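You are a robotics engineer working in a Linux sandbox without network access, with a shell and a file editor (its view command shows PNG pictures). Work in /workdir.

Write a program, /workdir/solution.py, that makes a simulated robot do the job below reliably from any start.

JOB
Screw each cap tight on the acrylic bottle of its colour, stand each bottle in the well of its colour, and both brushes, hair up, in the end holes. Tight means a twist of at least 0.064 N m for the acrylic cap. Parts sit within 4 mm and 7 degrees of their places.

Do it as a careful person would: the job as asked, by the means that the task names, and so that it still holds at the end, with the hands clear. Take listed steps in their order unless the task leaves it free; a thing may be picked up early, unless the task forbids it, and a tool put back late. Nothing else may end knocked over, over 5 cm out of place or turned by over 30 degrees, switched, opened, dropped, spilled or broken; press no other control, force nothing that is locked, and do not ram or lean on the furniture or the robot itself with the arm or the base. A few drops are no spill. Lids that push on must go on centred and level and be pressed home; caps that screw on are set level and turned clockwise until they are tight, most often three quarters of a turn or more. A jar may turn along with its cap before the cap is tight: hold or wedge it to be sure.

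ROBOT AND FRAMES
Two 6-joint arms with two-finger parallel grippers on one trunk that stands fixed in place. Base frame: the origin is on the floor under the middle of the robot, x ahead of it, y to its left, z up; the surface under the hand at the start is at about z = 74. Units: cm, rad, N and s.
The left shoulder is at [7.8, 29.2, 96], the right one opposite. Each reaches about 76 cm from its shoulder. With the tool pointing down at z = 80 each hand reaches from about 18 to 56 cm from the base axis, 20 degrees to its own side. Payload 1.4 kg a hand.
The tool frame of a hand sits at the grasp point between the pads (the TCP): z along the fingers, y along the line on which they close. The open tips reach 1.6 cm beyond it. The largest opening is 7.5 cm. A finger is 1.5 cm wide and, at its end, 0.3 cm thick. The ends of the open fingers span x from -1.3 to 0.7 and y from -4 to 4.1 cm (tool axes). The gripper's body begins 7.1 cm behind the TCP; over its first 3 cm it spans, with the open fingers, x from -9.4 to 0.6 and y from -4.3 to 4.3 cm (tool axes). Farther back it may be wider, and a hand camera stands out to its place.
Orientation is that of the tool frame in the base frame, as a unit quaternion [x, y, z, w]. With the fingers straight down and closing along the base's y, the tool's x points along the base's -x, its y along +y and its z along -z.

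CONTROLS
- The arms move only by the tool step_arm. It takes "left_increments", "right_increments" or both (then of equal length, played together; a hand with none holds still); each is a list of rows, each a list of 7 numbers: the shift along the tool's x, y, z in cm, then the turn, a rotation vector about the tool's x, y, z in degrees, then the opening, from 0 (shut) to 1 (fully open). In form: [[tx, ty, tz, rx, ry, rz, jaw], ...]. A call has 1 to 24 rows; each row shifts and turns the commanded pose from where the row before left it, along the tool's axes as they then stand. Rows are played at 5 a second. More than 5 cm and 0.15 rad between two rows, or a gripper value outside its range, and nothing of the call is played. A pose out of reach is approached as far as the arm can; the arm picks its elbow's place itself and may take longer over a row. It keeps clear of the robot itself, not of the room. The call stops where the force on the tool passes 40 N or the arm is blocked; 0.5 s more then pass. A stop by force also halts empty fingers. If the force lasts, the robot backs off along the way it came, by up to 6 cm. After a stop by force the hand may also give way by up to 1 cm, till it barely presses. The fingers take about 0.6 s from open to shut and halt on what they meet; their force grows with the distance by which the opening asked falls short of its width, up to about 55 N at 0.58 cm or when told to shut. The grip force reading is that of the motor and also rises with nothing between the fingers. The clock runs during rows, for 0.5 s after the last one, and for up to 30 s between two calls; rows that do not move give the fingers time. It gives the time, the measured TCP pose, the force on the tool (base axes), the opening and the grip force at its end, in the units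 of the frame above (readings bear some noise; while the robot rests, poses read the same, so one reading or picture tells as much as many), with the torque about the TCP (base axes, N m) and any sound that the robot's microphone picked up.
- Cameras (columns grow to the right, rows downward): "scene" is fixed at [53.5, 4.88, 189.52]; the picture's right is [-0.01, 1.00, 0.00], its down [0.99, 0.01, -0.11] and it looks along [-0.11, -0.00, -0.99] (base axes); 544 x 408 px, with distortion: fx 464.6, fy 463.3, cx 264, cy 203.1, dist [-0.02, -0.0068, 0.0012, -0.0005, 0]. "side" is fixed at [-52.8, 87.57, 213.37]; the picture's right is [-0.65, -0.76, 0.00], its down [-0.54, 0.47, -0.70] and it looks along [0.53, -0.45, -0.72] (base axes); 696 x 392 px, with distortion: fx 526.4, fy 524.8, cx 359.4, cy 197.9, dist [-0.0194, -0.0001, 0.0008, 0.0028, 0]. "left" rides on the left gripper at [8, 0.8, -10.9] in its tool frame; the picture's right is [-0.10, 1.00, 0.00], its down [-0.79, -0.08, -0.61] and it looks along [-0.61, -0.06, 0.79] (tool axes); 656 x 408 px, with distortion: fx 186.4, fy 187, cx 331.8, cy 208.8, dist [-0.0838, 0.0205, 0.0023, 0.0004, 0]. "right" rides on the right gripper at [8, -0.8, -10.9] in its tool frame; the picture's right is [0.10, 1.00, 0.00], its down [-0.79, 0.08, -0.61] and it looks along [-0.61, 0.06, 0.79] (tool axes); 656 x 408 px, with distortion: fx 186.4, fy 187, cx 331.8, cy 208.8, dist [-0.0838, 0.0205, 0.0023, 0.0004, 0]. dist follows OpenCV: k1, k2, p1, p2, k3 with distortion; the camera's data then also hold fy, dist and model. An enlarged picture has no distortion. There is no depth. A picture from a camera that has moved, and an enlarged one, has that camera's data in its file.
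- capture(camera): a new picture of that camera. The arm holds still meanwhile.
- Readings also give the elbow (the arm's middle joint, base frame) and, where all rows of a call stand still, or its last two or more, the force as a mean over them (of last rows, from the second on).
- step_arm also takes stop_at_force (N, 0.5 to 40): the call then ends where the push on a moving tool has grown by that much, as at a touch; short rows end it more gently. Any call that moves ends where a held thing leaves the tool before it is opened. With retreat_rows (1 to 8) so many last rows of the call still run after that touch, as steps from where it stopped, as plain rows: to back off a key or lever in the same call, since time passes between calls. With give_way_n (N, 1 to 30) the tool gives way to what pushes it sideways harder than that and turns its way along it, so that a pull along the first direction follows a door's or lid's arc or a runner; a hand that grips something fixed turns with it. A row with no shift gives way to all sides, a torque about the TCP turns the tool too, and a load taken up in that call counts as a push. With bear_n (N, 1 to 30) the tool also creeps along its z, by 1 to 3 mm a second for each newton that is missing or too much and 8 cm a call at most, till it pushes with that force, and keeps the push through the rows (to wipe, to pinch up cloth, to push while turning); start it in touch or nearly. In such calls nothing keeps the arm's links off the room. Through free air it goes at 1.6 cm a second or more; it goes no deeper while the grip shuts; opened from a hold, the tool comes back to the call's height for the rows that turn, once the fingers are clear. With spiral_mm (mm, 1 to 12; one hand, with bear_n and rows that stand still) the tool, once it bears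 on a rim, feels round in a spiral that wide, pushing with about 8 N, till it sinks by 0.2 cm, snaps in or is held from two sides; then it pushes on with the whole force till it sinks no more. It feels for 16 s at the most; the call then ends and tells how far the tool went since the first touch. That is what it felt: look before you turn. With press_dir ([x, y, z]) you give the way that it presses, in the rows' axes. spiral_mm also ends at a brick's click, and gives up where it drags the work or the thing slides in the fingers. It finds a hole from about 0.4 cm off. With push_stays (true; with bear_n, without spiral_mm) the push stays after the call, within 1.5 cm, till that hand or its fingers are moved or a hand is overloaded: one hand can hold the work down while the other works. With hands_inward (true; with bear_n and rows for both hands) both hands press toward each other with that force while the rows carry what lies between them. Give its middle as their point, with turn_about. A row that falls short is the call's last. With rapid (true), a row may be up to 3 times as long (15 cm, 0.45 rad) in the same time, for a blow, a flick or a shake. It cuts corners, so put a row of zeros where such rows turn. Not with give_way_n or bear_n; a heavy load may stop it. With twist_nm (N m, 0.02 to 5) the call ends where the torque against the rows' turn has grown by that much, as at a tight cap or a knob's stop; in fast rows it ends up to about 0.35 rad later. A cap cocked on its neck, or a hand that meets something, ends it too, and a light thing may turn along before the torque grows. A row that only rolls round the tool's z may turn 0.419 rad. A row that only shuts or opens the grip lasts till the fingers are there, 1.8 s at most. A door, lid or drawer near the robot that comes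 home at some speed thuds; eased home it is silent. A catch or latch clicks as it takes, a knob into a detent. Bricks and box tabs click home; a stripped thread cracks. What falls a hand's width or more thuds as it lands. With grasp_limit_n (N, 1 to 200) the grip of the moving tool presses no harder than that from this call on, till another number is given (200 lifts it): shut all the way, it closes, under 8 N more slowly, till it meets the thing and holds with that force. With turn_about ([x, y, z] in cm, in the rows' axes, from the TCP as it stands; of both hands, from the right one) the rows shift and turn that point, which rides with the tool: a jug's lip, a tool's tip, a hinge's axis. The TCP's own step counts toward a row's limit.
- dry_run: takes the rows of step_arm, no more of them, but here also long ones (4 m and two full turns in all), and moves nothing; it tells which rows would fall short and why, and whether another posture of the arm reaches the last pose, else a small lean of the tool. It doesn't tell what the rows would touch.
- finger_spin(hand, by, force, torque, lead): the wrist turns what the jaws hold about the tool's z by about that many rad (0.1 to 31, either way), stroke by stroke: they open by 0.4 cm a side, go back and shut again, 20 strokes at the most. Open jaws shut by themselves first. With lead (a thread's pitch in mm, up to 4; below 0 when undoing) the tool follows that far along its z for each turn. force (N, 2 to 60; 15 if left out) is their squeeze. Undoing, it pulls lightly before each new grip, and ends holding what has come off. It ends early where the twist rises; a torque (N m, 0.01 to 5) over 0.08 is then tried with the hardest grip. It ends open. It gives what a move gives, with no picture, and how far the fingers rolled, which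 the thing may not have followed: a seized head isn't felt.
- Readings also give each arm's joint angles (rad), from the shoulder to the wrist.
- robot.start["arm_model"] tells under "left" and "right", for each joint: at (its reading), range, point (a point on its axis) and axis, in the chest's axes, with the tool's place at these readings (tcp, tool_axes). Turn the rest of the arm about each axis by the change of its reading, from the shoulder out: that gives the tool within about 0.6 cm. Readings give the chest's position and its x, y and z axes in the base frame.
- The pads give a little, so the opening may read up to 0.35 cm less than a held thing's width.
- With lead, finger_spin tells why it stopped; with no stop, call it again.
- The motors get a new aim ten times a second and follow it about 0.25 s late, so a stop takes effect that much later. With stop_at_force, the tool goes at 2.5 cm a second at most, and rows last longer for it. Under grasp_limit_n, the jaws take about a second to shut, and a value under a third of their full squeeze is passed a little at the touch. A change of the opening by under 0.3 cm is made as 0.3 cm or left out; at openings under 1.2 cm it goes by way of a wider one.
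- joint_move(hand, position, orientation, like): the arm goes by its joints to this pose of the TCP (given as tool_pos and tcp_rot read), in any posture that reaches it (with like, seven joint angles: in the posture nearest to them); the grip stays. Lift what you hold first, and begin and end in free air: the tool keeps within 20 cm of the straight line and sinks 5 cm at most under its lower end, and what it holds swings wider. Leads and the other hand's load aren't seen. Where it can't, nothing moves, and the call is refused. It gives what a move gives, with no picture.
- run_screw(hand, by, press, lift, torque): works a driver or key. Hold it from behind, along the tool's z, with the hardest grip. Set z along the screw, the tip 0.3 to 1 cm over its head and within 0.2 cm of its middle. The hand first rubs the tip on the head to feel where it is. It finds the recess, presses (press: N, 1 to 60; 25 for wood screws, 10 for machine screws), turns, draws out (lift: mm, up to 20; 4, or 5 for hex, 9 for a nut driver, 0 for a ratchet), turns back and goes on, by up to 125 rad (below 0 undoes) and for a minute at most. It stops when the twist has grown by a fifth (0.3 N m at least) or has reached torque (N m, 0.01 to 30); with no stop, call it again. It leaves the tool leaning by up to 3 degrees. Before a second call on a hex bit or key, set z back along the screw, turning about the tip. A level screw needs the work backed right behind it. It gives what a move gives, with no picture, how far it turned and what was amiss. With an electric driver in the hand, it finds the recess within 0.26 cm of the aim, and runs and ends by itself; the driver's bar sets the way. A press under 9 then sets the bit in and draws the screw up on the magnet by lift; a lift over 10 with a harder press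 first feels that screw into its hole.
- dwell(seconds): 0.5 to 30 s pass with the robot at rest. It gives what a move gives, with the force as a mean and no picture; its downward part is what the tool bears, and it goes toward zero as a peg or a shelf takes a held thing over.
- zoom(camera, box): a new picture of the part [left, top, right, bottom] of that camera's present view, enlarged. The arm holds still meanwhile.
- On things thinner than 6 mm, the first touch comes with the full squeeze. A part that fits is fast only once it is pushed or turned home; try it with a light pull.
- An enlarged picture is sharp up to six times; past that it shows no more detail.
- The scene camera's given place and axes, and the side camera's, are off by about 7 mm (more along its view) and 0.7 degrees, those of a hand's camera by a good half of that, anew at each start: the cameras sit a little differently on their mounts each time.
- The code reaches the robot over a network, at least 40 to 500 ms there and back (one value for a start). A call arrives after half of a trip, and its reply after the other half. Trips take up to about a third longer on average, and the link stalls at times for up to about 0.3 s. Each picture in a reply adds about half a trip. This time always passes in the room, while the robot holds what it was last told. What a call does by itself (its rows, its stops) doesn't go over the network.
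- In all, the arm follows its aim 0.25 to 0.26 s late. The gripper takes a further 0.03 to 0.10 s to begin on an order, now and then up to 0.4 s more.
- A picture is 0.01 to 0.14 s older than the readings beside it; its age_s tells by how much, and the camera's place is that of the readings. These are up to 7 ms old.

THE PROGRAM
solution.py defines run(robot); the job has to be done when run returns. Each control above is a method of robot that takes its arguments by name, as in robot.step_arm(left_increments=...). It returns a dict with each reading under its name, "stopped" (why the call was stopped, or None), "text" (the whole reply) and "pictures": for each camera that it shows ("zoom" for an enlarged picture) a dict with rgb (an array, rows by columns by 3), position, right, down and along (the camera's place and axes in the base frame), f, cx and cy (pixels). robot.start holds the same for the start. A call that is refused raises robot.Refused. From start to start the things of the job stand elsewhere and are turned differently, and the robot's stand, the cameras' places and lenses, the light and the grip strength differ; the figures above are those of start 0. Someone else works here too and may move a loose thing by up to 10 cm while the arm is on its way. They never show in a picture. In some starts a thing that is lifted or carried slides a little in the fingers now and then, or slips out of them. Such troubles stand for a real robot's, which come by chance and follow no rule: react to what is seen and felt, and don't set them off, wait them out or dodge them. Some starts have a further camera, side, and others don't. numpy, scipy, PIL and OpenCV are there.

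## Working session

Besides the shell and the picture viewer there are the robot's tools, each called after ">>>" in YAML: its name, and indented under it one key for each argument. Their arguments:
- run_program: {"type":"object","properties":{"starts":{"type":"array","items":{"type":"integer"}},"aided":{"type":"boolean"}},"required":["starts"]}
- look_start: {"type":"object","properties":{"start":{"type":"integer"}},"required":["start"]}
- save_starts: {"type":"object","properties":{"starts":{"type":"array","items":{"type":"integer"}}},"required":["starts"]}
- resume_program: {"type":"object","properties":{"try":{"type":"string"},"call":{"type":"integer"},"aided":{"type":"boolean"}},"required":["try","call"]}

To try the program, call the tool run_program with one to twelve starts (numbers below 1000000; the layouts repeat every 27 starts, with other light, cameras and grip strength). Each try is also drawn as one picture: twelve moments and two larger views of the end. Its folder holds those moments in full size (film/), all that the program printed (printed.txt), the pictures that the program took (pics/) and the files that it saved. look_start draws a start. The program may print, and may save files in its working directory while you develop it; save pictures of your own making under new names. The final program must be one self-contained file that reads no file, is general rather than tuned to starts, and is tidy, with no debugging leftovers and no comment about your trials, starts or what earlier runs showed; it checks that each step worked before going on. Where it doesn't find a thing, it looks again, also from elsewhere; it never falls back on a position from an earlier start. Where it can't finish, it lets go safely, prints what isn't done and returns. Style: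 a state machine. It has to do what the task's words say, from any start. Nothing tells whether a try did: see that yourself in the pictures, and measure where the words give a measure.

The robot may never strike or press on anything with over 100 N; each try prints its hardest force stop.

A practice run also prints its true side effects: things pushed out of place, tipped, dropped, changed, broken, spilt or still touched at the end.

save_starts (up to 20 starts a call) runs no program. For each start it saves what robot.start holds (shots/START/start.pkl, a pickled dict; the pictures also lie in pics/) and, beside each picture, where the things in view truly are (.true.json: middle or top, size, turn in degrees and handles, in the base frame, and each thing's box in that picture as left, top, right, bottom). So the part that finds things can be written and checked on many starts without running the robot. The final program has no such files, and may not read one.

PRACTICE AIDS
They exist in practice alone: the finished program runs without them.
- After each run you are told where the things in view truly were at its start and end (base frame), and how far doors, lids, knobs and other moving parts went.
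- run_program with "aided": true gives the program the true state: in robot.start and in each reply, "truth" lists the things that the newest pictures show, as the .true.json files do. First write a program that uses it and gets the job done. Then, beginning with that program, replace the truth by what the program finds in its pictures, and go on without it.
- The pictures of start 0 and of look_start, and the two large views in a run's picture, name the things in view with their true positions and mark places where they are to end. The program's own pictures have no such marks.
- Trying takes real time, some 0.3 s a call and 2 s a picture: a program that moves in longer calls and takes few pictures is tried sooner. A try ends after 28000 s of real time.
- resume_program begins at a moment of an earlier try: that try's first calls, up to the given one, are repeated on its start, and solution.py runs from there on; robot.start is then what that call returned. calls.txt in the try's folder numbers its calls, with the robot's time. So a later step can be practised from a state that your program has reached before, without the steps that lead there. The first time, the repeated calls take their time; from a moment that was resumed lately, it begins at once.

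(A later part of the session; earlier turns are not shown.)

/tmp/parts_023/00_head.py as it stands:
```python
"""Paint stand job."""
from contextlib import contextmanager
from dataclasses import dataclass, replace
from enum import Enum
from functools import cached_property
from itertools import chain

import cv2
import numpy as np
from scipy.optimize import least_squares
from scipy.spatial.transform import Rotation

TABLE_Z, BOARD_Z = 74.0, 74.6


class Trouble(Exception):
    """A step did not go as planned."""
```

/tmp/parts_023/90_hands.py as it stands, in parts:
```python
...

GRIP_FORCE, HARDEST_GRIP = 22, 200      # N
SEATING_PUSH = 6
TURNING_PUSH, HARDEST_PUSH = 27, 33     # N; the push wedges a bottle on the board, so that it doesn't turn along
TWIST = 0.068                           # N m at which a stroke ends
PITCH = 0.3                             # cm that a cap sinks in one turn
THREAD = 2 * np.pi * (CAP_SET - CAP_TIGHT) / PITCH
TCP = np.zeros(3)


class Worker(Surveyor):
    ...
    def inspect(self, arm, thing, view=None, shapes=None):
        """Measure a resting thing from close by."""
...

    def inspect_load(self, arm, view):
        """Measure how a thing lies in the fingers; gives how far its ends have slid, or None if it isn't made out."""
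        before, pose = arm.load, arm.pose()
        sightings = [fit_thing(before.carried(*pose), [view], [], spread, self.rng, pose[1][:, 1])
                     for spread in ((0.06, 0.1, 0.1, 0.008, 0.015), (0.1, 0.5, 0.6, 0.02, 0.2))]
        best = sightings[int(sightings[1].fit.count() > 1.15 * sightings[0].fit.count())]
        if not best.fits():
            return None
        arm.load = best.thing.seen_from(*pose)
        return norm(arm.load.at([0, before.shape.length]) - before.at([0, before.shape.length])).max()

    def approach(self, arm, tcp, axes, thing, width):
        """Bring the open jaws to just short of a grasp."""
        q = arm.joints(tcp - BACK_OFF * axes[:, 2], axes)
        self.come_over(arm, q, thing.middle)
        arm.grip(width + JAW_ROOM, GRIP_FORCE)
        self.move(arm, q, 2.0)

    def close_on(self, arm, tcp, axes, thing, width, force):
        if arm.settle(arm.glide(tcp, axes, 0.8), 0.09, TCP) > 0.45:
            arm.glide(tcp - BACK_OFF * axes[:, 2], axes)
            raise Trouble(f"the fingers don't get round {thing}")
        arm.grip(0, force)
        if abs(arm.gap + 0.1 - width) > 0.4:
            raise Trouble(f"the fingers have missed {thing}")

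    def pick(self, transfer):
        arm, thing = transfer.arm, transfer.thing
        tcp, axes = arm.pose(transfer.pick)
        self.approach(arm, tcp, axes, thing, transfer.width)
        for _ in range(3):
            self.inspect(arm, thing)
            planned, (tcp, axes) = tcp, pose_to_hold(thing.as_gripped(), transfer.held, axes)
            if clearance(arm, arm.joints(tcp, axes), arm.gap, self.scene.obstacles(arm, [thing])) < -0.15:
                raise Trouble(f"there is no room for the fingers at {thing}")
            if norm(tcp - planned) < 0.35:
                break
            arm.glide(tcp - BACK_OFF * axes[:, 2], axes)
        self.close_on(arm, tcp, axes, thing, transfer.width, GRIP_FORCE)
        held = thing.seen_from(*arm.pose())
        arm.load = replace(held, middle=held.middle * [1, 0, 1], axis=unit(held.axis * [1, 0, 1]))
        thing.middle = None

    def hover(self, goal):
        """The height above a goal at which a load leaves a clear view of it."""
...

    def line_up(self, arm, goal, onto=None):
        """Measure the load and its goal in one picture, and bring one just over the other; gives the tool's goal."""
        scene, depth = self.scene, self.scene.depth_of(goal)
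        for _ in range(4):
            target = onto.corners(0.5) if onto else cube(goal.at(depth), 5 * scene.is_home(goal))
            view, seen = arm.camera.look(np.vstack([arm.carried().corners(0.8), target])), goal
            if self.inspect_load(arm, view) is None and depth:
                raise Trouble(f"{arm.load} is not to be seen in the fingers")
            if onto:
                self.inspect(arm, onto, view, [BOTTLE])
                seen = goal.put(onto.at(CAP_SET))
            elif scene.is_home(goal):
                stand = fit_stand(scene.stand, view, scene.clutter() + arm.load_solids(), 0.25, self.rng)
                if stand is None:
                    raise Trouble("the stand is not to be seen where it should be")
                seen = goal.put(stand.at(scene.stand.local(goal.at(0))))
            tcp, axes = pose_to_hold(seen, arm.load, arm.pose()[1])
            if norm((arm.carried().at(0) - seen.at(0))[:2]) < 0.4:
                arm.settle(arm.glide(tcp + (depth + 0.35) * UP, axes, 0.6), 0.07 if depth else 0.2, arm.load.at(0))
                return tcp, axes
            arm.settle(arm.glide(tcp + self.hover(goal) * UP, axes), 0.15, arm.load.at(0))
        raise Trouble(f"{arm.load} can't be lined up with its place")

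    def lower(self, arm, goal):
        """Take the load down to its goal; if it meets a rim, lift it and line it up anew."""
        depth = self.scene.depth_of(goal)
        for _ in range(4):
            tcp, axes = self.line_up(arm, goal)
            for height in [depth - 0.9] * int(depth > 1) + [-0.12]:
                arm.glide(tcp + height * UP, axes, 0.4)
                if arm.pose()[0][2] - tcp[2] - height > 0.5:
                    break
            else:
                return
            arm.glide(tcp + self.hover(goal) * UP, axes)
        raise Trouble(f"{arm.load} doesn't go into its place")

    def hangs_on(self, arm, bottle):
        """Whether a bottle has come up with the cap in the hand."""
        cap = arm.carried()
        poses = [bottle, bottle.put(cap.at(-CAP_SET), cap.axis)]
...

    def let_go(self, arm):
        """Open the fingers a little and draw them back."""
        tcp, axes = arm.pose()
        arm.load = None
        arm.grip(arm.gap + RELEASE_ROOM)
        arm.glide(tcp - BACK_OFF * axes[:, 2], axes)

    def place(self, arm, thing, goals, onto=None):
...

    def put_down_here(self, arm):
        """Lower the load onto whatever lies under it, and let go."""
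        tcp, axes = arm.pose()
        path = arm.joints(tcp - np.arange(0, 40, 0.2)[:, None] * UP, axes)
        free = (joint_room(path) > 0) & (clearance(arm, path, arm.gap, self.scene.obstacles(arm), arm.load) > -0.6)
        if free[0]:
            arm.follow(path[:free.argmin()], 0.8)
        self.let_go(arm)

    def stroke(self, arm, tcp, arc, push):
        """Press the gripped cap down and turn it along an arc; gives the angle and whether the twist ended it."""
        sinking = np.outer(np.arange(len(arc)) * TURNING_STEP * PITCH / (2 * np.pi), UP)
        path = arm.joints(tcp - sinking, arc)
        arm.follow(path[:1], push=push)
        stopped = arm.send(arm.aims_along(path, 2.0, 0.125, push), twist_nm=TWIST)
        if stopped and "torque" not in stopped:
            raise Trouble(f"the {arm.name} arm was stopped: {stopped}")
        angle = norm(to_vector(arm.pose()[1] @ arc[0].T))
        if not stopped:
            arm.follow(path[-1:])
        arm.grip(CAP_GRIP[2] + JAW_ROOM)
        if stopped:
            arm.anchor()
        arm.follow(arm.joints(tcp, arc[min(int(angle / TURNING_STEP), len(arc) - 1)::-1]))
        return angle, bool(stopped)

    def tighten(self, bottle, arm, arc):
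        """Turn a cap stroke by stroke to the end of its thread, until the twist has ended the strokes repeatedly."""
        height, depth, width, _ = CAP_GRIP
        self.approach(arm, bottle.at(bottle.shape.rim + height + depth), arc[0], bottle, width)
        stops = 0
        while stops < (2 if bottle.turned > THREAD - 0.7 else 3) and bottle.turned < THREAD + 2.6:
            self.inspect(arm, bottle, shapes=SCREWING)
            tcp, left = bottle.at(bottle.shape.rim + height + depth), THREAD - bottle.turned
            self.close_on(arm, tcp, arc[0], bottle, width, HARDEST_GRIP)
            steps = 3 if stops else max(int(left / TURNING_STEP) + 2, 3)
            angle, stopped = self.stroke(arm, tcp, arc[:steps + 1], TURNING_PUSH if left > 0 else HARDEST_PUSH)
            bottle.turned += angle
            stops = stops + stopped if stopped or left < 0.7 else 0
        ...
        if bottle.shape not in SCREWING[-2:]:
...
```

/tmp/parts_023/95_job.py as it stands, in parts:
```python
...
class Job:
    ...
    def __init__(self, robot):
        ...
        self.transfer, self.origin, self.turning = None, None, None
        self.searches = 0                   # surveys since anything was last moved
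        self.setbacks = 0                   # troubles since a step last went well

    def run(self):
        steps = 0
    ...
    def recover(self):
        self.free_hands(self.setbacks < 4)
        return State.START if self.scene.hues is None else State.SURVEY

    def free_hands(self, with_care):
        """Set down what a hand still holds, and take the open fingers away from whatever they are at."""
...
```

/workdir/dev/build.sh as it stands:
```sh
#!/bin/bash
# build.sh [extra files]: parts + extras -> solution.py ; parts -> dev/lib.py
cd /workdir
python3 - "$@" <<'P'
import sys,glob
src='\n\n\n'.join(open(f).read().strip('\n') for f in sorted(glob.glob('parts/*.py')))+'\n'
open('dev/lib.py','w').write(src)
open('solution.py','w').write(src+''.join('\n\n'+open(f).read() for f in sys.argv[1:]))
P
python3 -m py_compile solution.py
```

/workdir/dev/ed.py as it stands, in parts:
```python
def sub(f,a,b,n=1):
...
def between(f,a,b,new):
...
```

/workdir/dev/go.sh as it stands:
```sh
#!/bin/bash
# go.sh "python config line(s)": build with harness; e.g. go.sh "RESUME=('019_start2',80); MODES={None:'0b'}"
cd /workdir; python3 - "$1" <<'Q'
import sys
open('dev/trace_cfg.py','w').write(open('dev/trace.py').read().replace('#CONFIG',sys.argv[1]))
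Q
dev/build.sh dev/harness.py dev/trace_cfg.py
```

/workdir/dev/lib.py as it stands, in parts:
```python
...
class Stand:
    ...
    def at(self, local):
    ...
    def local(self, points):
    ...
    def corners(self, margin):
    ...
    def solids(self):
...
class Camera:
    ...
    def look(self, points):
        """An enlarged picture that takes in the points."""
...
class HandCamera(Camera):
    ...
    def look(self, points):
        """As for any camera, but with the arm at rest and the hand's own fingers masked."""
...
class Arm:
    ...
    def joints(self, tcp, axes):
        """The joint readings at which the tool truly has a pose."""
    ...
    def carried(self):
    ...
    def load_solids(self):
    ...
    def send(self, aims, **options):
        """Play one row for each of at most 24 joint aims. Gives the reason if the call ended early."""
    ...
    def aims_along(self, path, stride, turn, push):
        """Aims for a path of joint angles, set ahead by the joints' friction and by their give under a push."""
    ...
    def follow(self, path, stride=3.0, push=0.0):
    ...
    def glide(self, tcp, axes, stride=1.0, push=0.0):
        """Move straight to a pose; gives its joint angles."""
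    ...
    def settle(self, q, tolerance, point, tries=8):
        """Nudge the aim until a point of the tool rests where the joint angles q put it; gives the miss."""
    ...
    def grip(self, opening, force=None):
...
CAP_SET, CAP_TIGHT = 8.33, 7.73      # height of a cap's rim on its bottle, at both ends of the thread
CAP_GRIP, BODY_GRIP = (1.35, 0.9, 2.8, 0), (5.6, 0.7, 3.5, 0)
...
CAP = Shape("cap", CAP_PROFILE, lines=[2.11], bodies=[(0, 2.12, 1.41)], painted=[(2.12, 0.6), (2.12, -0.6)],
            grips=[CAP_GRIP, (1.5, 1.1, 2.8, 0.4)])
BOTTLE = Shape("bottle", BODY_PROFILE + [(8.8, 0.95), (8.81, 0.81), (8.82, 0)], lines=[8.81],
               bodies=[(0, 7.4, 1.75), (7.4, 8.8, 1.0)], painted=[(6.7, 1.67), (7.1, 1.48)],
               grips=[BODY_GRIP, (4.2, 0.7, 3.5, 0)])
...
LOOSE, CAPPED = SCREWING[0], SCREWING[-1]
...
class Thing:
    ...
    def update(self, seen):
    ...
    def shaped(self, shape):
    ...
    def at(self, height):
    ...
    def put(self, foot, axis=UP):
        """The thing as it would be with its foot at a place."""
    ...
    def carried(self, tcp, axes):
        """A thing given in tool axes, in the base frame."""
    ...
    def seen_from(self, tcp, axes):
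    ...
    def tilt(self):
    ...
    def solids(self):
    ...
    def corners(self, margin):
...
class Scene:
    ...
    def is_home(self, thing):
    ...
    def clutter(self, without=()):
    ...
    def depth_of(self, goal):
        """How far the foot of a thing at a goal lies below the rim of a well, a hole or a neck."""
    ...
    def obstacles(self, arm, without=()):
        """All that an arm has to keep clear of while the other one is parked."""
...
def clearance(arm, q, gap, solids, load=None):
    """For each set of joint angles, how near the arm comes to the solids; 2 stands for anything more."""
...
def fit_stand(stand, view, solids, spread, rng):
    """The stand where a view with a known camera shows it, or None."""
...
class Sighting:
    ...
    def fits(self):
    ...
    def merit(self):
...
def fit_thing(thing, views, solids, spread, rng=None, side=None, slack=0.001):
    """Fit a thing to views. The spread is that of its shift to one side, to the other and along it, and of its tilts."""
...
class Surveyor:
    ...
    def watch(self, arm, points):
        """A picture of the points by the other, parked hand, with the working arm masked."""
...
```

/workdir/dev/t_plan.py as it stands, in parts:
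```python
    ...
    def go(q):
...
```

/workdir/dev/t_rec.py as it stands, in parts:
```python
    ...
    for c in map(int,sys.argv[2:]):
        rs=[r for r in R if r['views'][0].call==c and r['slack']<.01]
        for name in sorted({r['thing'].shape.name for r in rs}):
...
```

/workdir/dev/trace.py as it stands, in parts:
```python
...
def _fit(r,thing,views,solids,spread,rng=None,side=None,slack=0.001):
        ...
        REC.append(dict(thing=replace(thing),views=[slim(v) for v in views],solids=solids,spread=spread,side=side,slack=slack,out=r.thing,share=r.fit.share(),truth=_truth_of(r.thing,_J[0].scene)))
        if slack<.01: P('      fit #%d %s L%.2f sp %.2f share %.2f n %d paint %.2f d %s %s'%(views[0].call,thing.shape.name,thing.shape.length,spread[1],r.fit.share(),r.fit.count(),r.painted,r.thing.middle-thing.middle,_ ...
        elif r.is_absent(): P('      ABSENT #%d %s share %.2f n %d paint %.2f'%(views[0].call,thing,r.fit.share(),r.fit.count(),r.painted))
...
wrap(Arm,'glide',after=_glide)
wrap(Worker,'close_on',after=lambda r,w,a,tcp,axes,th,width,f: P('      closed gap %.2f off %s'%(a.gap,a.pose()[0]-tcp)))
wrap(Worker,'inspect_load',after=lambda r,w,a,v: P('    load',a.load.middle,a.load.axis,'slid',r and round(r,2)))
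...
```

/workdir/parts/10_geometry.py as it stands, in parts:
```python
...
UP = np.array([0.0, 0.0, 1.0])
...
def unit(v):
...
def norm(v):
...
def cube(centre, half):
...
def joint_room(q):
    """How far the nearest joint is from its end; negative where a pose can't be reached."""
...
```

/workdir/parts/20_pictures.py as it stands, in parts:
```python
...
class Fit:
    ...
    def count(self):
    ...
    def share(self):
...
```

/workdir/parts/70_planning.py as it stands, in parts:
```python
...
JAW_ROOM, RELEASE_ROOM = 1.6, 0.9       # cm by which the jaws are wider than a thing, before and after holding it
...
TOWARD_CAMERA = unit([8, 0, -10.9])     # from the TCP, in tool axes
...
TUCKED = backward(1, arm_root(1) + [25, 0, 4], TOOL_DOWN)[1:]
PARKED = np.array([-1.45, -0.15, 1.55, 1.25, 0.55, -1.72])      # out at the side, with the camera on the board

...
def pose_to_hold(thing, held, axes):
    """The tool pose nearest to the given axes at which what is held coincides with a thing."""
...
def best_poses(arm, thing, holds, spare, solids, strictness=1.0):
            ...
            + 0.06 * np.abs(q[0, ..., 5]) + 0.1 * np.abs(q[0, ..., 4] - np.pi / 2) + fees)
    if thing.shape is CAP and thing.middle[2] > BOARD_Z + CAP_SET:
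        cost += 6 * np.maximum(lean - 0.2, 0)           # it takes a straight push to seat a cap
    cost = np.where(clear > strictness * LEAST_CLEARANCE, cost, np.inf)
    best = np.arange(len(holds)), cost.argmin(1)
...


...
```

```bash
cd /workdir; python3 - <<'E'
import sys; sys.path.insert(0,'dev')
from ed import *
sub('parts/70_planning.py',"[-1.45, -0.15, 1.55, 1.25, 0.55, -1.72])      #","[-1.18, -0.08, 1.68, 1.32, 0.59, -1.82])      #")
sub('parts/70_planning.py',"""    if thing.shape is CAP and thing.middle[2] > BOARD_Z + CAP_SET:
        cost += 6 * np.maximum(lean - 0.2, 0)           # it takes a straight push to seat a cap
""","""    if thing.tilt() < 0.05 and thing.at(0)[2] > BOARD_Z + 0.4:      # necks and wells want a straight push
        cost += {CAP: 6, CAPPED: 2.5}.get(thing.shape, 0) * np.maximum(lean - 0.2, 0)
""")
sub('parts/00_head.py',"from contextlib import contextmanager","from contextlib import contextmanager, suppress")
f='parts/90_hands.py'
sub(f,"GRIP_FORCE, HARDEST_GRIP = 22, 200      # N\n","BODY_FORCE, HARDEST_GRIP = 25, 200      # N\n")
sub(f,"SEATING_PUSH = 6\n","SEATING_PUSH = 6\nTAPS = (0.15, -0.15, 0)                 # cm beside the measured middle of a neck at which a cap is tried\nRIM_BIASES = (0.1, 0.35, -0.2, 0.6)     # cm toward the camera at which a well or a hole is tried\n")
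between(f,"    def inspect_load(self, arm, view):","    def approach(","""    def inspect_load(self, arm, view):
        \"\"\"Measure how a thing lies in the fingers; gives how far its ends have slid, or None if it isn't made out.\"\"\"
        before, pose, load = arm.load, arm.pose(), arm.carried()
        for views in ([view, self.watch(arm, load.corners(1))], [view]):
            firm, loose = (fit_thing(load, views, self.scene.solids(), spread, self.rng, pose[1][:, 1],
                                     [0.001, WATCHING_SLACK][:len(views)])
                           for spread in ((0.06, 0.1, 0.1, 0.008, 0.015), (0.1, 0.5, 0.6, 0.02, 0.2)))
            has_slid = loose.fit.share() > firm.fit.share() + 0.08 and loose.fit.count() > firm.fit.count()
            best = loose if has_slid else firm
            if best.fits():
                arm.load = best.thing.seen_from(*pose)
                return norm(arm.load.at([0, before.shape.length]) - before.at([0, before.shape.length])).max()
        return None

""")
sub(f,"TCP = np.zeros(3)\n","WATCHING_SLACK = 0.3                    # cm by which the two hands' cameras may disagree\nTCP = np.zeros(3)\n")
sub(f,"arm.grip(width + JAW_ROOM, GRIP_FORCE)","arm.grip(width + JAW_ROOM)")
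sub(f,"    def close_on(self, arm, tcp, axes, thing, width, force):","    def close_on(self, arm, tcp, axes, thing, width):")
sub(f,"        arm.grip(0, force)\n","        arm.grip(0, BODY_FORCE if width == BODY_GRIP[2] else HARDEST_GRIP)\n")
sub(f,"thing, transfer.width, GRIP_FORCE)","thing, transfer.width)")
sub(f,"bottle, width, HARDEST_GRIP)","bottle, width)")
between(f,"    def line_up(self","    def let_go(self","""    def line_up(self, arm, goal, onto=None):
        \"\"\"Measure the load and its goal in one picture, with one just over the other; gives the tool's goal.\"\"\"
        scene = self.scene
        for _ in range(4):
            target = onto.corners(0.5) if onto else cube(goal.at(scene.depth_of(goal)), 5 * scene.is_home(goal))
            view, seen = arm.camera.look(np.vstack([arm.carried().corners(0.8), target])), goal
            if self.inspect_load(arm, view) is None and (onto or scene.is_home(goal)):
                raise Trouble(f"{arm.load} is not to be seen in the fingers")
            if onto:
                self.inspect(arm, onto, view, [BOTTLE])
                seen = goal.put(onto.at(CAP_SET))
            elif scene.is_home(goal):
                stand = fit_stand(scene.stand, view, scene.clutter() + arm.load_solids(), 0.25, self.rng)
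                if stand is None:
                    raise Trouble("the stand is not to be seen where it should be")
                seen = goal.put(stand.at(scene.stand.local(goal.at(0))))
            tcp, axes = pose_to_hold(seen, arm.load, arm.pose()[1])
            if norm((arm.carried().at(0) - seen.at(0))[:2]) < 0.4:
                return tcp, axes
            arm.settle(arm.glide(tcp + self.hover(goal) * UP, axes), 0.15, arm.load.at(0))
        raise Trouble(f"{arm.load} can't be lined up with its place")

    def poise(self, arm, tcp, axes, depth):
        \"\"\"Bring the load to rest just over the rim of its place.\"\"\"
        arm.settle(arm.glide(tcp + (depth + 0.35) * UP, axes, 0.6), 0.07 if depth else 0.2, arm.load.at(0))

    def sink(self, arm, tcp, axes, depth):
        \"\"\"Go down step by step, with a push where the load sticks; gives the height that is left.\"\"\"
        for height in np.linspace(depth + 0.35, -0.12, int(depth / 0.8) + 2)[1:]:
            for push in (0, SEATING_PUSH):
                arm.glide(tcp + height * UP, axes, 0.4, push)
                left = arm.pose()[0][2] - tcp[2]
                if left < height + 0.35:
                    break
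            else:
                break
        return left

    def lower(self, arm, goal):
        \"\"\"Take the load down to its goal; if it stays on a rim, lift it and try a little to one side.\"\"\"
        depth = self.scene.depth_of(goal)
        for bias in RIM_BIASES:
            tcp, axes = self.line_up(arm, goal)
            tcp = tcp + bias * (depth > 0) * unit(axes @ TOWARD_CAMERA * [1, 1, 0])
            self.poise(arm, tcp, axes, depth)
            if self.sink(arm, tcp, axes, depth) < max(depth - 3, 0.5):
                return
            arm.glide(tcp + self.hover(goal) * UP, axes)
        raise Trouble(f"{arm.load} doesn't go into its place")

    def hangs_on(self, arm, bottle):
        \"\"\"Whether a bottle has come up with the cap in the hand.\"\"\"
        cap = arm.carried()
        poses = [bottle, bottle.put(cap.at(-CAP_SET), cap.axis)]
        points = np.vstack([thing.corners(0.5) for thing in (bottle, cap)])
        views = [arm.camera.look(points), self.watch(arm, points)]
        standing, hanging = (fit_thing(pose, views, self.scene.solids([bottle]) + cap.solids(),
                                       (0.1, 0.1, 0.08, 0.015, 0.015), self.rng, slack=[0.001, 0.5 * WATCHING_SLACK])
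                             for pose in poses)
        return hanging.fit.share() > 0.6 and hanging.merit() > standing.merit()

    def seat(self, arm, goal, bottle):
        \"\"\"Tap the cap in the hand onto a bottle's neck, until a light pull shows that the thread has taken it.\"\"\"
        bottle.capping, bottle.turned, depth = True, 0.0, self.scene.depth_of(goal)
        for attempt in range(5):
            tcp, axes = self.line_up(arm, goal, bottle)
            sideways = unit(axes[:, attempt % 2] * [1, 1, 0])
            for shift in TAPS:
                spot = tcp + shift * (1 + attempt // 2) * sideways
                self.poise(arm, spot, axes, depth)
                arm.glide(spot + 0.15 * UP, axes, 0.4)
                arm.glide(spot - 0.05 * attempt * UP, axes, 0.4, SEATING_PUSH)
            for lift in (1.5 * UP + 0.8 * axes[:, 1], self.hover(goal) * UP):
                arm.glide(tcp + 1.1 * UP, axes, 0.6)
                arm.glide(tcp + lift, axes, 0.6)
                if self.hangs_on(arm, bottle):
                    arm.glide(tcp + 0.8 * UP, axes, 0.6)
                    arm.glide(tcp - 0.1 * UP, axes, 0.4)
                    return bottle.update(bottle.shaped(LOOSE))
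        bottle.capping = False
        raise Trouble(f"{arm.load} doesn't take on its bottle")

""")
between(f,"    def put_down_here(self","    def stroke(self","""    def put_down_here(self, arm):
        \"\"\"Lower the load until it touches whatever lies under it, and let go.\"\"\"
        tcp, axes = arm.pose()
        path = arm.joints(tcp - np.arange(0, 50, 0.2)[:, None] * UP, axes)
        path = path[np.cumprod(joint_room(path) > -0.01) > 0]
        free = np.cumprod(clearance(arm, path, arm.gap, self.scene.obstacles(arm), arm.load) > 0.3).sum()
        with suppress(Trouble):
            arm.follow(np.vstack([arm.q, path[:free]]), 0.8)
            arm.send(arm.aims_along(np.vstack([arm.q, path[free:free + 6]]), 0.15, 0.05, 0)[:24], stop_at_force=8)
        self.let_go(arm)

""")
f='parts/95_job.py'
sub(f,"""        self.setbacks = 0                   # troubles since a step last went well
""","""        self.setbacks = 0                   # troubles since a step last went well
        self.unloadings = 0                 # tries to get rid of what was last picked up
""")
sub(f,"""        self.searches = 0
        self.worker.pick(self.transfer)""","""        self.searches = self.unloadings = 0
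        self.worker.pick(self.transfer)""")
sub(f,"        self.free_hands(self.setbacks < 4)\n","        self.unloadings += 1\n        self.free_hands(self.unloadings < 4)\n")
sub('dev/trace.py',"if slack<.01: P(","if np.min(slack)<.01: P(")
sub('dev/trace.py',"share %.2f n %d paint %.2f d %s %s'%(views[0].call,thing.shape.name,thing.shape.length,spread[1],r.fit.share(),r.fit.count(),","share %.2f n %s paint %.2f d %s %s'%(views[0].call,thing.shape.name,thing.shape.length,spread[1],r.fit.share(),'+'.join('%d/%d'%x for x in zip(r.fit.matched,r.fit.shown)),")
sub('dev/trace.py',"lambda r,w,a,tcp,axes,th,width,f:","lambda r,w,a,tcp,axes,th,width:")
sub('dev/t_rec.py',"r['slack']<.01","np.min(r['slack'])<.01")
E
grep -n "GRIP_FORCE" parts/*; time bash dev/plan_all.sh; awk '/ONTO/{next} /cost/{print}' /tmp/plan.txt | head -30
```

```text
571
0      make room True ['the bottle of well 5', 'the cap of well 5']
4      make room True ['the bottle of well 4', 'the cap of well 4']
4      make room True ['the bottle of well 5', 'the cap of well 5']
6      bottle3 l cost 7.09 lean 0 th 90 from [31.7 55.2 75.7] -> [24.   -7.59 76.35] LYING
6      make room True ['the bottle of well 4', 'the cap of well 4']
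16      bottle4 r cost 6.82 lean 15 th 90 from [ 51.1 -53.3  75.8] -> [ 39.   -28.59  76.35] LYING
24      make room True ['the bottle of well 3', 'the cap of well 3']
 25.3/24 21.5/22 19.3/21 22.6/22 31.3/23 20.3/23 21.5/19 18.5/21 21.2/21 13.7/18 16.8/19 24.5/21 20.6/21 26.3/23 19.8/21 20.9/22 27.7/25 20.0/22 19.2/20 23.2/23 21.8/22 20.5/21 17.0/20 9.7/16 27.1/22 19.3/21 18.1/18
     cap0 r cost 4.94 lean 20 th 20 from [54.3 -5.1 75.6] -> [ 32.  -13.   74.6] 
     bottle1 l cost 5.58 lean 25 th 65 from [39.6 49.9 75.7] -> [ 32.  -13.   74.6] 
     bottle2 r cost 1.38 lean 0 th -0 from [ 32.7 -36.3  79. ] -> [ 44.  -21.   74.6] 
     cap2 l cost 4.29 lean 0 th -0 from [40.3 18.3 75.6] -> [40.  -5.  74.6] 
     bottle3 l cost 1.53 lean 15 th 15 from [55.5 17.2 79. ] -> [46.  27.  74.6] 
     cap3 r cost 4.63 lean 30 th 30 from [ 34.  -20.2  75.6] -> [34.  21.  74.6] 
     bottle3 l cost 1.20 lean 0 th -0 from [46.   27.   79.52] -> [38.  33.  74.6] 
     cap4 l cost 3.34 lean 30 th 30 from [60.1 22.9 75.5] -> [52.  27.  74.6] 
     cap4 l cost 4.35 lean 0 th -0 from [52.   27.   75.66] -> [40.  -5.  74.6] 
     bottle0 l cost 3.68 lean 35 th 35 from [47.3  35.9  79.52] -> [ 34.  -23.   74.6] 
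     bottle0 r cost 1.58 lean 0 th -0 from [ 34.   -23.    79.52] -> [48.  -7.8 75.2] 
     bottle1 r cost 2.10 lean 5 th -5 from [ 32.   -13.    79.52] -> [48.  -2.4 75.2] 
     bottle2 r cost 3.76 lean 35 th 35 from [ 44.   -21.    79.52] -> [34.  21.  74.6] 
     bottle2 l cost 1.76 lean 5 th -5 from [34.   21.   79.52] -> [48.   3.  75.2] 
     bottle3 l cost 1.57 lean 0 th -0 from [38.   33.   79.52] -> [48.   8.4 75.2] 
     bottle4 r cost 3.54 lean 35 th 35 from [ 39.   -31.    79.52] -> [34.  21.  74.6] 
     bottle4 l cost 1.54 lean 0 th -0 from [34.   21.   79.52] -> [48.  13.8 75.2] 
     brushNone l cost 5.24 lean 20 th 70 from [31.   3.3 76.3] -> [48.  18.3 75.2] 
     brushNone l cost 5.97 lean 15 th 75 from [35.8  3.3 76.3] -> [ 48.  -12.3  75.2] 
     cap0 r cost 4.44 lean 0 th -0 from [ 48.7 -27.1  75.6] -> [40.  -5.  74.6] 
     cap1 r cost 1.87 lean 0 th -0 from [26.  -0.1 75.5] -> [ 34.  -15.   74.6] 
     bottle2 r cost 1.44 lean 0 th -0 from [ 54.8 -22.6  79. ] -> [ 48.  -21.   74.6] 
     cap2 l cost 4.32 lean 20 th 20 from [45.2 29.4 75.6] -> [ 34.  -15.   74.6] 
     cap3 l cost 4.08 lean 35 th 35 from [60.   1.3 75.5] -> [ 34.  -19.   74.6] 
     cap3 r cost 4.23 lean 0 th -0 from [ 34.   -19.    75.66] -> [40.  -5.  74.6] 
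     cap4 l cost 4.44 lean 0 th -0 from [45.7 22.7 75.6] -> [40.  -5.  74.6] 
     bottle0 l cost 3.16 lean 20 th 20 from [30.9  28.3  79.52] -> [ 34.  -15.   74.6] 
     bottle0 r cost 1.58 lean 0 th -0 from [ 34.   -15.    79.52] -> [48.  -7.8 75.2] 
     bottle1 l cost 3.52 lean 20 th 20 from [35.3  37.7  79.52] -> [48.  -2.4 75.2] 
     bottle2 r cost 3.90 lean 35 th 35 from [ 48.   -21.    79.52] -> [34.  23.  74.6] 
real	5m3.897s
user	9m2.251s
sys	0m22.457s
```

```bash
cd /workdir; python3 - <<'E'
import re,collections
c=collections.Counter(); o=collections.Counter()
for l in open('/tmp/plan.txt'):
    m=re.match(r'\s+(\w+) (\w) cost (\S+) lean (\S+) th (\S+) from \[(.*?)\] -> \[(.*?)\] ?(.*)',l)
    if not m: continue
    z=float(m[7].split()[2])
    if m[1].startswith('bottle') and abs(z-75.2)<.05: c[int(m[5])]+=1
    if 'ONTO' in m[8]: o[int(m[5])]+=1
print(sorted(c.items())); print(sorted(o.items()))
E
dev/go.sh "MODES={None:'13b'}"
```

```text
[(-5, 32), (0, 47), (5, 8), (10, 3), (15, 7), (20, 12), (25, 12), (30, 10), (35, 3), (40, 1)]
[(-15, 1), (-10, 11), (-5, 8), (0, 87), (5, 24), (10, 3), (15, 1)]
```

>>> run_program:
  starts: [2,1,5,26,13,21]
  aided: true

```text
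start 2: the program ran to its end; ended at 796 s after 451 calls; force stops 0; side effects: none; picture: runs/024_start2/film.png
truly, at the start (base frame, cm): acrylic bottle middle [57.5, -4.3, 79.0], turned 109.0 degrees; acrylic bottle middle [40.7, 41.3, 79.0], turned -31.0 degrees; acrylic bottle middle [30.7, -35.0, 79.0], turned -47.0 degrees; acrylic bottle middle [33.7, 27.5, 79.0], turned 140.0 degrees; acrylic bottle middle [50.5, 33.1, 79.0], turned 89.0 degrees; shader brush middle [31.0, 3.3, 76.3], turned -1.0 degrees; shader brush middle [35.8, 3.3, 76.3], turned -1.0 degrees; acrylic cap middle [32.1, -11.0, 75.6], turned -27.0 degrees; acrylic cap middle [39.5, -31.0, 75.6], turned 132.0 degrees; acrylic cap middle [56.4, 19.0, 75.6], turned -172.0 degrees; acrylic cap middle [32.8, -17.4, 75.6], turned 142.0 degrees; acrylic cap middle [41.4, -19.4, 75.6], turned 103.0 degrees; paint stand middle [47.6, 3.0, 77.9], turned -90.0 degrees; painting board middle [43.0, 3.0, 75.1], turned -90.0 degrees
truly, at the end (base frame, cm): acrylic bottle middle [57.5, -4.3, 79.0], turned 109.0 degrees; acrylic bottle middle [47.9, 8.3, 79.6], turned -33.0 degrees; acrylic bottle middle [30.7, -35.0, 79.0], turned -47.0 degrees; acrylic bottle middle [47.9, -2.4, 79.6], turned 82.0 degrees; acrylic bottle middle [50.4, 33.1, 79.0], turned 89.0 degrees; shader brush middle [47.9, -12.2, 84.9], turned -15.0 degrees; shader brush middle [48.0, 18.3, 84.9], turned -1.0 degrees; acrylic cap middle [32.1, -11.0, 75.6], turned -27.0 degrees; acrylic cap middle [47.9, 8.3, 84.0], turned 159.0 degrees; acrylic cap middle [56.3, 19.0, 75.6], turned -172.0 degrees; acrylic cap middle [47.9, -2.4, 84.0], turned 25.0 degrees; acrylic cap middle [41.4, -19.4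, 75.6], turned 103.0 degrees
Not done: the cap on the bottle of well 1 is not tight.
Not done: the cap on the bottle of well 3 is not tight.
Not done: the cap on the bottle of well 5 is not tight.
Not done: the bottle of well 1 is not in its place.
Not done: the bottle of well 3 is not in its place.
Not done: the bottle of well 5 is not in its place.
calls 451 t 795.6 cpu 46

start 1: the program ran to its end; ended at 1077 s after 599 calls; force stops 0; side effects: none; picture: runs/024_start1/film.png
truly, at the start (base frame, cm): acrylic bottle middle [28.8, -26.7, 79.0], turned 78.0 degrees; acrylic bottle middle [40.6, 17.3, 79.0], turned -66.0 degrees; acrylic bottle middle [54.8, -22.6, 79.0], turned -35.0 degrees; acrylic bottle middle [35.3, 37.7, 79.0], turned 142.0 degrees; acrylic bottle middle [30.9, 28.3, 79.0], turned 83.0 degrees; shader brush middle [31.0, 3.3, 76.3], turned -1.0 degrees; shader brush middle [35.8, 3.3, 76.3], turned -1.0 degrees; acrylic cap middle [45.7, 22.7, 75.6], turned 104.0 degrees; acrylic cap middle [60.0, 1.3, 75.5], turned -79.0 degrees; acrylic cap middle [45.2, 29.4, 75.6], turned 102.0 degrees; acrylic cap middle [26.0, -0.1, 75.5], turned 169.0 degrees; acrylic cap middle [48.7, -27.1, 75.6], turned 96.0 degrees; painting board middle [43.0, 3.0, 75.1], turned -90.0 degrees; paint stand middle [47.6, 3.0, 77.9], turned -90.0 degrees
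truly, at the end (base frame, cm): acrylic bottle middle [28.8, -26.7, 79.0], turned 78.0 degrees; acrylic bottle middle [48.0, 8.5, 79.6], turned -160.0 degrees; acrylic bottle middle [54.8, -22.6, 79.0], turned -35.0 degrees; acrylic bottle middle [47.9, -2.3, 79.6], turned 84.0 degrees; acrylic bottle middle [30.9, 28.3, 79.0], turned 83.0 degrees; shader brush middle [48.0, -12.4, 85.0], turned -29.0 degrees; shader brush middle [47.8, 18.2, 84.9], turned 0.0 degrees; acrylic cap middle [45.7, 22.7, 75.6], turned 104.0 degrees; acrylic cap middle [48.0, 8.5, 84.0], turned -38.0 degrees; acrylic cap middle [45.2, 29.4, 75.6], turned 102.0 degrees; acrylic cap middle [47.9, -2.3, 84.0], turned 159.0 degrees; acrylic cap middle [48.7, -27.1, 75.6], turned 96.0 degrees
PICK: the cap of well 4 is not to be seen where it should be
PLACE: the left hand can't set down the cap as it holds it
Not done: the cap on the bottle of well 1 is not tight.
Not done: the cap on the bottle of well 3 is not tight.
Not done: the cap on the bottle of well 5 is not tight.
Not done: the bottle of well 1 is not in its place.
Not done: the bottle of well 3 is not in its place.
Not done: the bottle of well 5 is not in its place.
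calls 599 t 1076.6 cpu 65

start 5: the program ran to its end; ended at 1267 s after 778 calls; force stops 0; side effects: none; picture: runs/024_start5/film.png
truly, at the start (base frame, cm): acrylic bottle middle [54.4, -15.8, 79.0], turned -151.0 degrees; acrylic bottle middle [29.6, 10.1, 79.0], turned -1.0 degrees; acrylic bottle middle [47.2, -30.7, 79.0], turned -180.0 degrees; acrylic bottle middle [49.6, 31.7, 79.0], turned 144.0 degrees; acrylic bottle middle [56.1, 17.7, 79.0], turned 4.0 degrees; shader brush middle [31.0, -6.7, 76.3], turned -1.0 degrees; shader brush middle [35.8, -6.7, 76.3], turned -1.0 degrees; acrylic cap middle [55.5, 1.8, 75.6], turned 170.0 degrees; acrylic cap middle [49.7, -41.6, 75.6], turned 175.0 degrees; acrylic cap middle [47.5, 15.8, 75.6], turned 122.0 degrees; acrylic cap middle [48.4, -35.5, 75.6], turned -106.0 degrees; acrylic cap middle [39.8, -47.7, 75.5], turned 85.0 degrees; painting board middle [43.0, -7.0, 75.1], turned -90.0 degrees; paint stand middle [47.6, -7.0, 77.9], turned -90.0 degrees
truly, at the end (base frame, cm): acrylic bottle middle [54.4, -15.8, 79.0], turned -151.0 degrees; acrylic bottle middle [48.1, -1.5, 79.6], turned -44.0 degrees; acrylic bottle middle [47.2, -30.7, 79.0], turned -180.0 degrees; acrylic bottle middle [48.2, -12.2, 79.6], turned 106.0 degrees; acrylic bottle middle [56.1, 17.7, 79.0], turned 4.0 degrees; shader brush middle [48.0, -22.3, 84.9], turned 16.0 degrees; shader brush middle [47.7, 8.6, 84.9], turned 2.0 degrees; acrylic cap middle [55.5, 1.8, 75.6], turned 170.0 degrees; acrylic cap middle [48.1, -1.5, 84.0], turned -154.0 degrees; acrylic cap middle [47.5, 15.8, 75.6], turned 122.0 degrees; acrylic cap middle [48.2, -12.2, 84.0], turned -70.0 degrees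; acrylic cap middle [39.8, -47.7, 75.5], turned 85.0 degrees
PLACE: the stand is not to be seen where it should be
PLACE: the stand is not to be seen where it should be
PLACE: a brush is not to be seen where it should be
SURVEY: no free way for the left arm
Not done: the cap on the bottle of well 1 is not tight.
Not done: the cap on the bottle of well 3 is not tight.
Not done: the cap on the bottle of well 5 is not tight.
Not done: the bottle of well 1 is not in its place.
Not done: the bottle of well 3 is not in its place.
Not done: the bottle of well 5 is not in its place.
calls 778 t 1267.2 cpu 82

start 26: the program ran to its end; ended at 443 s after 247 calls; force stops 0; side effects: none; picture: runs/024_start26/film.png
truly, at the start (base frame, cm): acrylic bottle middle [43.6, -27.5, 79.0], turned -93.0 degrees; acrylic bottle middle [50.3, 5.3, 79.0], turned 89.0 degrees; acrylic bottle middle [21.8, -33.0, 79.0], turned -98.0 degrees; acrylic bottle middle [52.2, 21.5, 79.0], turned 31.0 degrees; acrylic bottle middle [60.7, -11.0, 79.0], turned -40.0 degrees; shader brush middle [34.8, -1.9, 76.3], turned -46.0 degrees; shader brush middle [38.2, -5.3, 76.3], turned -46.0 degrees; acrylic cap middle [36.8, 6.1, 75.6], turned -114.0 degrees; acrylic cap middle [19.2, -15.3, 75.6], turned 154.0 degrees; acrylic cap middle [63.9, 9.6, 75.6], turned 166.0 degrees; acrylic cap middle [25.2, -24.6, 75.6], turned 113.0 degrees; acrylic cap middle [41.4, -34.1, 75.6], turned 92.0 degrees; paint stand middle [46.4, -13.9, 77.9], turned -135.0 degrees; painting board middle [43.1, -10.6, 75.1], turned -135.0 degrees; paint stand leaflet middle [67.1, -28.5, 87.3], turned -136.0 degrees
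truly, at the end (base frame, cm): acrylic bottle middle [43.6, -27.5, 79.0], turned -93.0 degrees; acrylic bottle middle [31.0, -32.4, 79.0], turned 15.0 degrees; acrylic bottle middle [21.8, -33.0, 79.0], turned -98.0 degrees; acrylic bottle middle [26.8, -17.3, 79.0], turned -21.0 degrees; acrylic bottle middle [60.7, -11.1, 79.0], turned -40.0 degrees; shader brush middle [34.8, -1.9, 76.3], turned -46.0 degrees; shader brush middle [38.2, -5.3, 76.3], turned -46.0 degrees; acrylic cap middle [36.8, 6.1, 75.6], turned -114.0 degrees; acrylic cap middle [19.1, -15.4, 75.6], turned 154.0 degrees; acrylic cap middle [63.9, 9.6, 75.6], turned 166.0 degrees; acrylic cap middle [26.8, -17.3, 83.4], turned -177.0 degrees; acrylic cap middle [41.4, -34.1, 75.6], turned 92.0 degrees; painting board middle [43.1, -10.6, 75.1], turned -135.0 degrees; paint stand middle [46.4, -13.9, 77.9], turned -135.0 degrees
PICK: it found no way there; nothing moved
RECOVER: it found no way there; nothing moved
RECOVER: it found no way there; nothing moved
RECOVER: it found no way there; nothing moved
RECOVER: it found no way there; nothing moved
RECOVER: it found no way there; nothing moved
RECOVER: it found no way there; nothing moved
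RECOVER: it found no way there; nothing moved
RECOVER: it found no way there; nothing moved
RECOVER: it found no way there; nothing moved
RECOVER: it found no way there; nothing moved
RECOVER: it found no way there; nothing moved
RECOVER: it found no way there; nothing moved
FINISH: it found no way there; nothing moved
Not done: the cap on the bottle of well 1 is not tight.
Not done: the cap on the bottle of well 3 is not tight.
Not done: the cap on the bottle of well 4 is not tight.
Not done: the cap on the bottle of well 5 is not tight.
Not done: the bottle of well 1 is not in its place.
Not done: the bottle of well 2 is not in its place.
Not done: the bottle of well 3 is not in its place.
Not done: the bottle of well 4 is not in its place.
Not done: the bottle of well 5 is not in its place.
Not done: a brush is not in its place.
Not done: a brush is not in its place.
calls 233 t 441.4 cpu 32

start 13: the program ran to its end; ended at 1261 s after 737 calls; force stops 0; side effects: none; picture: runs/024_start13/film.png
truly, at the start (base frame, cm): acrylic bottle middle [50.1, -35.7, 79.0], turned 160.0 degrees; acrylic bottle middle [32.6, 14.7, 79.0], turned 75.0 degrees; acrylic bottle middle [36.6, -28.4, 79.0], turned -54.0 degrees; acrylic bottle middle [43.8, 37.4, 79.0], turned -106.0 degrees; acrylic bottle middle [38.1, 23.2, 79.0], turned 17.0 degrees; shader brush middle [36.0, -1.7, 76.3], turned -1.0 degrees; shader brush middle [40.8, -1.7, 76.3], turned -1.0 degrees; acrylic cap middle [37.0, 35.7, 75.6], turned 8.0 degrees; acrylic cap middle [63.2, -20.3, 75.6], turned 51.0 degrees; acrylic cap middle [38.5, 18.1, 75.6], turned -7.0 degrees; acrylic cap middle [39.6, -19.2, 75.6], turned 50.0 degrees; acrylic cap middle [31.0, -10.6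, 75.5], turned -49.0 degrees; painting board middle [48.0, -2.0, 75.1], turned -90.0 degrees; paint stand middle [52.6, -2.0, 77.9], turned -90.0 degrees
truly, at the end (base frame, cm): acrylic bottle middle [50.1, -35.7, 79.0], turned 160.0 degrees; acrylic bottle middle [52.9, 3.3, 79.6], turned 50.0 degrees; acrylic bottle middle [36.6, -28.4, 79.0], turned -54.0 degrees; acrylic bottle middle [52.9, -7.5, 79.6], turned -29.0 degrees; acrylic bottle middle [38.1, 23.2, 79.0], turned 17.0 degrees; shader brush middle [53.0, -17.3, 84.9], turned -28.0 degrees; shader brush middle [52.9, 13.2, 84.9], turned 1.0 degrees; acrylic cap middle [37.0, 35.7, 75.6], turned 8.0 degrees; acrylic cap middle [52.9, 3.3, 84.0], turned 42.0 degrees; acrylic cap middle [38.5, 18.1, 75.6], turned -8.0 degrees; acrylic cap middle [52.9, -7.5, 84.0], turned -166.0 degrees; acrylic cap middle [30.9, -10.6, 75.5], turned -49.0 degrees
PLACE: the stand is not to be seen where it should be
PLACE: the stand is not to be seen where it should be
Not done: the cap on the bottle of well 1 is not tight.
Not done: the cap on the bottle of well 3 is not tight.
Not done: the cap on the bottle of well 5 is not tight.
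Not done: the bottle of well 1 is not in its place.
Not done: the bottle of well 3 is not in its place.
Not done: the bottle of well 5 is not in its place.
calls 737 t 1261.4 cpu 70

start 21: the program ran to its end; ended at 845 s after 466 calls; force stops 0; side effects: none; picture: runs/024_start21/film.png
truly, at the start (base frame, cm): acrylic bottle middle [26.1, -40.9, 79.0], turned -25.0 degrees; acrylic bottle middle [50.1, 0.2, 79.0], turned 5.0 degrees; acrylic bottle middle [35.4, -24.5, 79.0], turned -174.0 degrees; acrylic bottle middle [50.0, 30.0, 79.0], turned 16.0 degrees; acrylic bottle middle [32.5, 45.4, 75.8], turned 177.0 degrees; shader brush middle [26.0, -1.7, 76.3], turned -1.0 degrees; shader brush middle [30.8, -1.7, 76.3], turned -1.0 degrees; acrylic cap middle [53.2, 11.2, 75.6], turned -68.0 degrees; acrylic cap middle [34.9, -41.0, 75.6], turned -2.0 degrees; acrylic cap middle [51.1, 17.3, 75.6], turned 156.0 degrees; acrylic cap middle [21.8, -11.8, 75.6], turned 26.0 degrees; acrylic cap middle [20.2, -35.7, 75.3], turned -169.0 degrees; paint stand middle [42.6, -2.0, 77.9], turned -90.0 degrees; painting board middle [38.0, -2.0, 75.1], turned -90.0 degrees; paint stand leaflet middle [70.3, -12.1, 87.3], turned -78.0 degrees
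truly, at the end (base frame, cm): acrylic bottle middle [26.1, -40.9, 79.0], turned -25.0 degrees; acrylic bottle middle [42.8, 3.4, 79.6], turned -101.0 degrees; acrylic bottle middle [35.4, -24.5, 79.0], turned -174.0 degrees; acrylic bottle middle [42.9, -7.4, 79.6], turned -60.0 degrees; acrylic bottle middle [32.5, 45.4, 75.8], turned 177.0 degrees; shader brush middle [42.9, -17.4, 84.9], turned 0.0 degrees; shader brush middle [42.9, 13.3, 84.9], turned -45.0 degrees; acrylic cap middle [53.2, 11.2, 75.6], turned -68.0 degrees; acrylic cap middle [42.8, 3.4, 84.0], turned -63.0 degrees; acrylic cap middle [51.1, 17.3, 75.6], turned 156.0 degrees; acrylic cap middle [42.9, -7.4, 84.0], turned 24.0 degrees; acrylic cap middle [20.1, -35.7, 75.3], turned -169.0 degrees
Not done: the cap on the bottle of well 1 is not tight.
Not done: the cap on the bottle of well 3 is not tight.
Not done: the cap on the bottle of well 5 is not tight.
Not done: the bottle of well 1 is not in its place.
Not done: the bottle of well 3 is not in its place.
Not done: the bottle of well 5 is not in its place.
calls 466 t 844.8 cpu 42
```

```bash
cd /workdir; tail -n 60 runs/024_start26/log.txt | cut -c1-220 | head -50; tail -n 22 runs/024_start26/calls.txt | cut -c1-330 | head -12
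```

```text
Refused: it found no way there; nothing moved

RECOVER call 233 t 441 cpu 32 
  !!! Refused('it found no way there; nothing moved') Traceback (most recent call last):
  File "solution.py", line 2205, in g
    try: return f(job)
                ~^^^^^
  File "solution.py", line 2050, in recover
    self.free_hands(self.unloadings < 4)
    ~~~~~~~~~~~~~~~^^^^^^^^^^^^^^^^^^^^^
  File "solution.py", line 2057, in free_hands
    arm.anchor()
    ~~~~~~~~~~^^
  File "solution.py", line 637, in anchor
    self.read(self.robot.joint_move(
              ~~~~~~~~~~~~~~~~~~~~~^
        hand=self.name, position=tcp.tolist(), orientation=Rotation.from_matrix(axes).as_quat().tolist(),
        ^^^^^^^^^^^^^^^^^^^^^^^^^^^^^^^^^^^^^^^^^^^^^^^^^^^^^^^^^^^^^^^^^^^^^^^^^^^^^^^^^^^^^^^^^^^^^^^^^
        like=np.insert(self.aim, 2, 0).tolist()))
        ^^^^^^^^^^^^^^^^^^^^^^^^^^^^^^^^^^^^^^^^
  File "solution.py", line 2101, in g
    s.last=f(**kw); s.n+=1; s.t=s.last.get('t',s.t)
           ~^^^^^^
    return self._answer()
           ~~~~~~~~~~~~^^
Refused: it found no way there; nothing moved

FINISH call 233 t 441 cpu 32 
  !!! Refused('it found no way there; nothing moved') Traceback (most recent call last):
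  File "solution.py", line 2205, in g
    try: return f(job)
                ~^^^^^
  File "solution.py", line 2074, in finish
    self.free_hands(False)
    ~~~~~~~~~~~~~~~^^^^^^^
  File "solution.py", line 2057, in free_hands
    arm.anchor()
    ~~~~~~~~~~^^
  File "solution.py", line 637, in anchor
    self.read(self.robot.joint_move(
              ~~~~~~~~~~~~~~~~~~~~~^
        hand=self.name, position=tcp.tolist(), orientation=Rotation.from_matrix(axes).as_quat().tolist(),
        ^^^^^^^^^^^^^^^^^^^^^^^^^^^^^^^^^^^^^^^^^^^^^^^^^^^^^^^^^^^^^^^^^^^^^^^^^^^^^^^^^^^^^^^^^^^^^^^^^
        like=np.insert(self.aim, 2, 0).tolist()))
        ^^^^^^^^^^^^^^^^^^^^^^^^^^^^^^^^^^^^^^^^
212 406.4 s step_arm
213 406.5 s zoom
214 408.6 s step_arm
215 409.9 s step_arm
216 412.0 s step_arm
217 416.1 s step_arm
218 419.9 s step_arm
219 420.0 s zoom
220 420.4 s zoom
221 422.9 s step_arm
222 423.0 s zoom
223 423.2 s zoom
```

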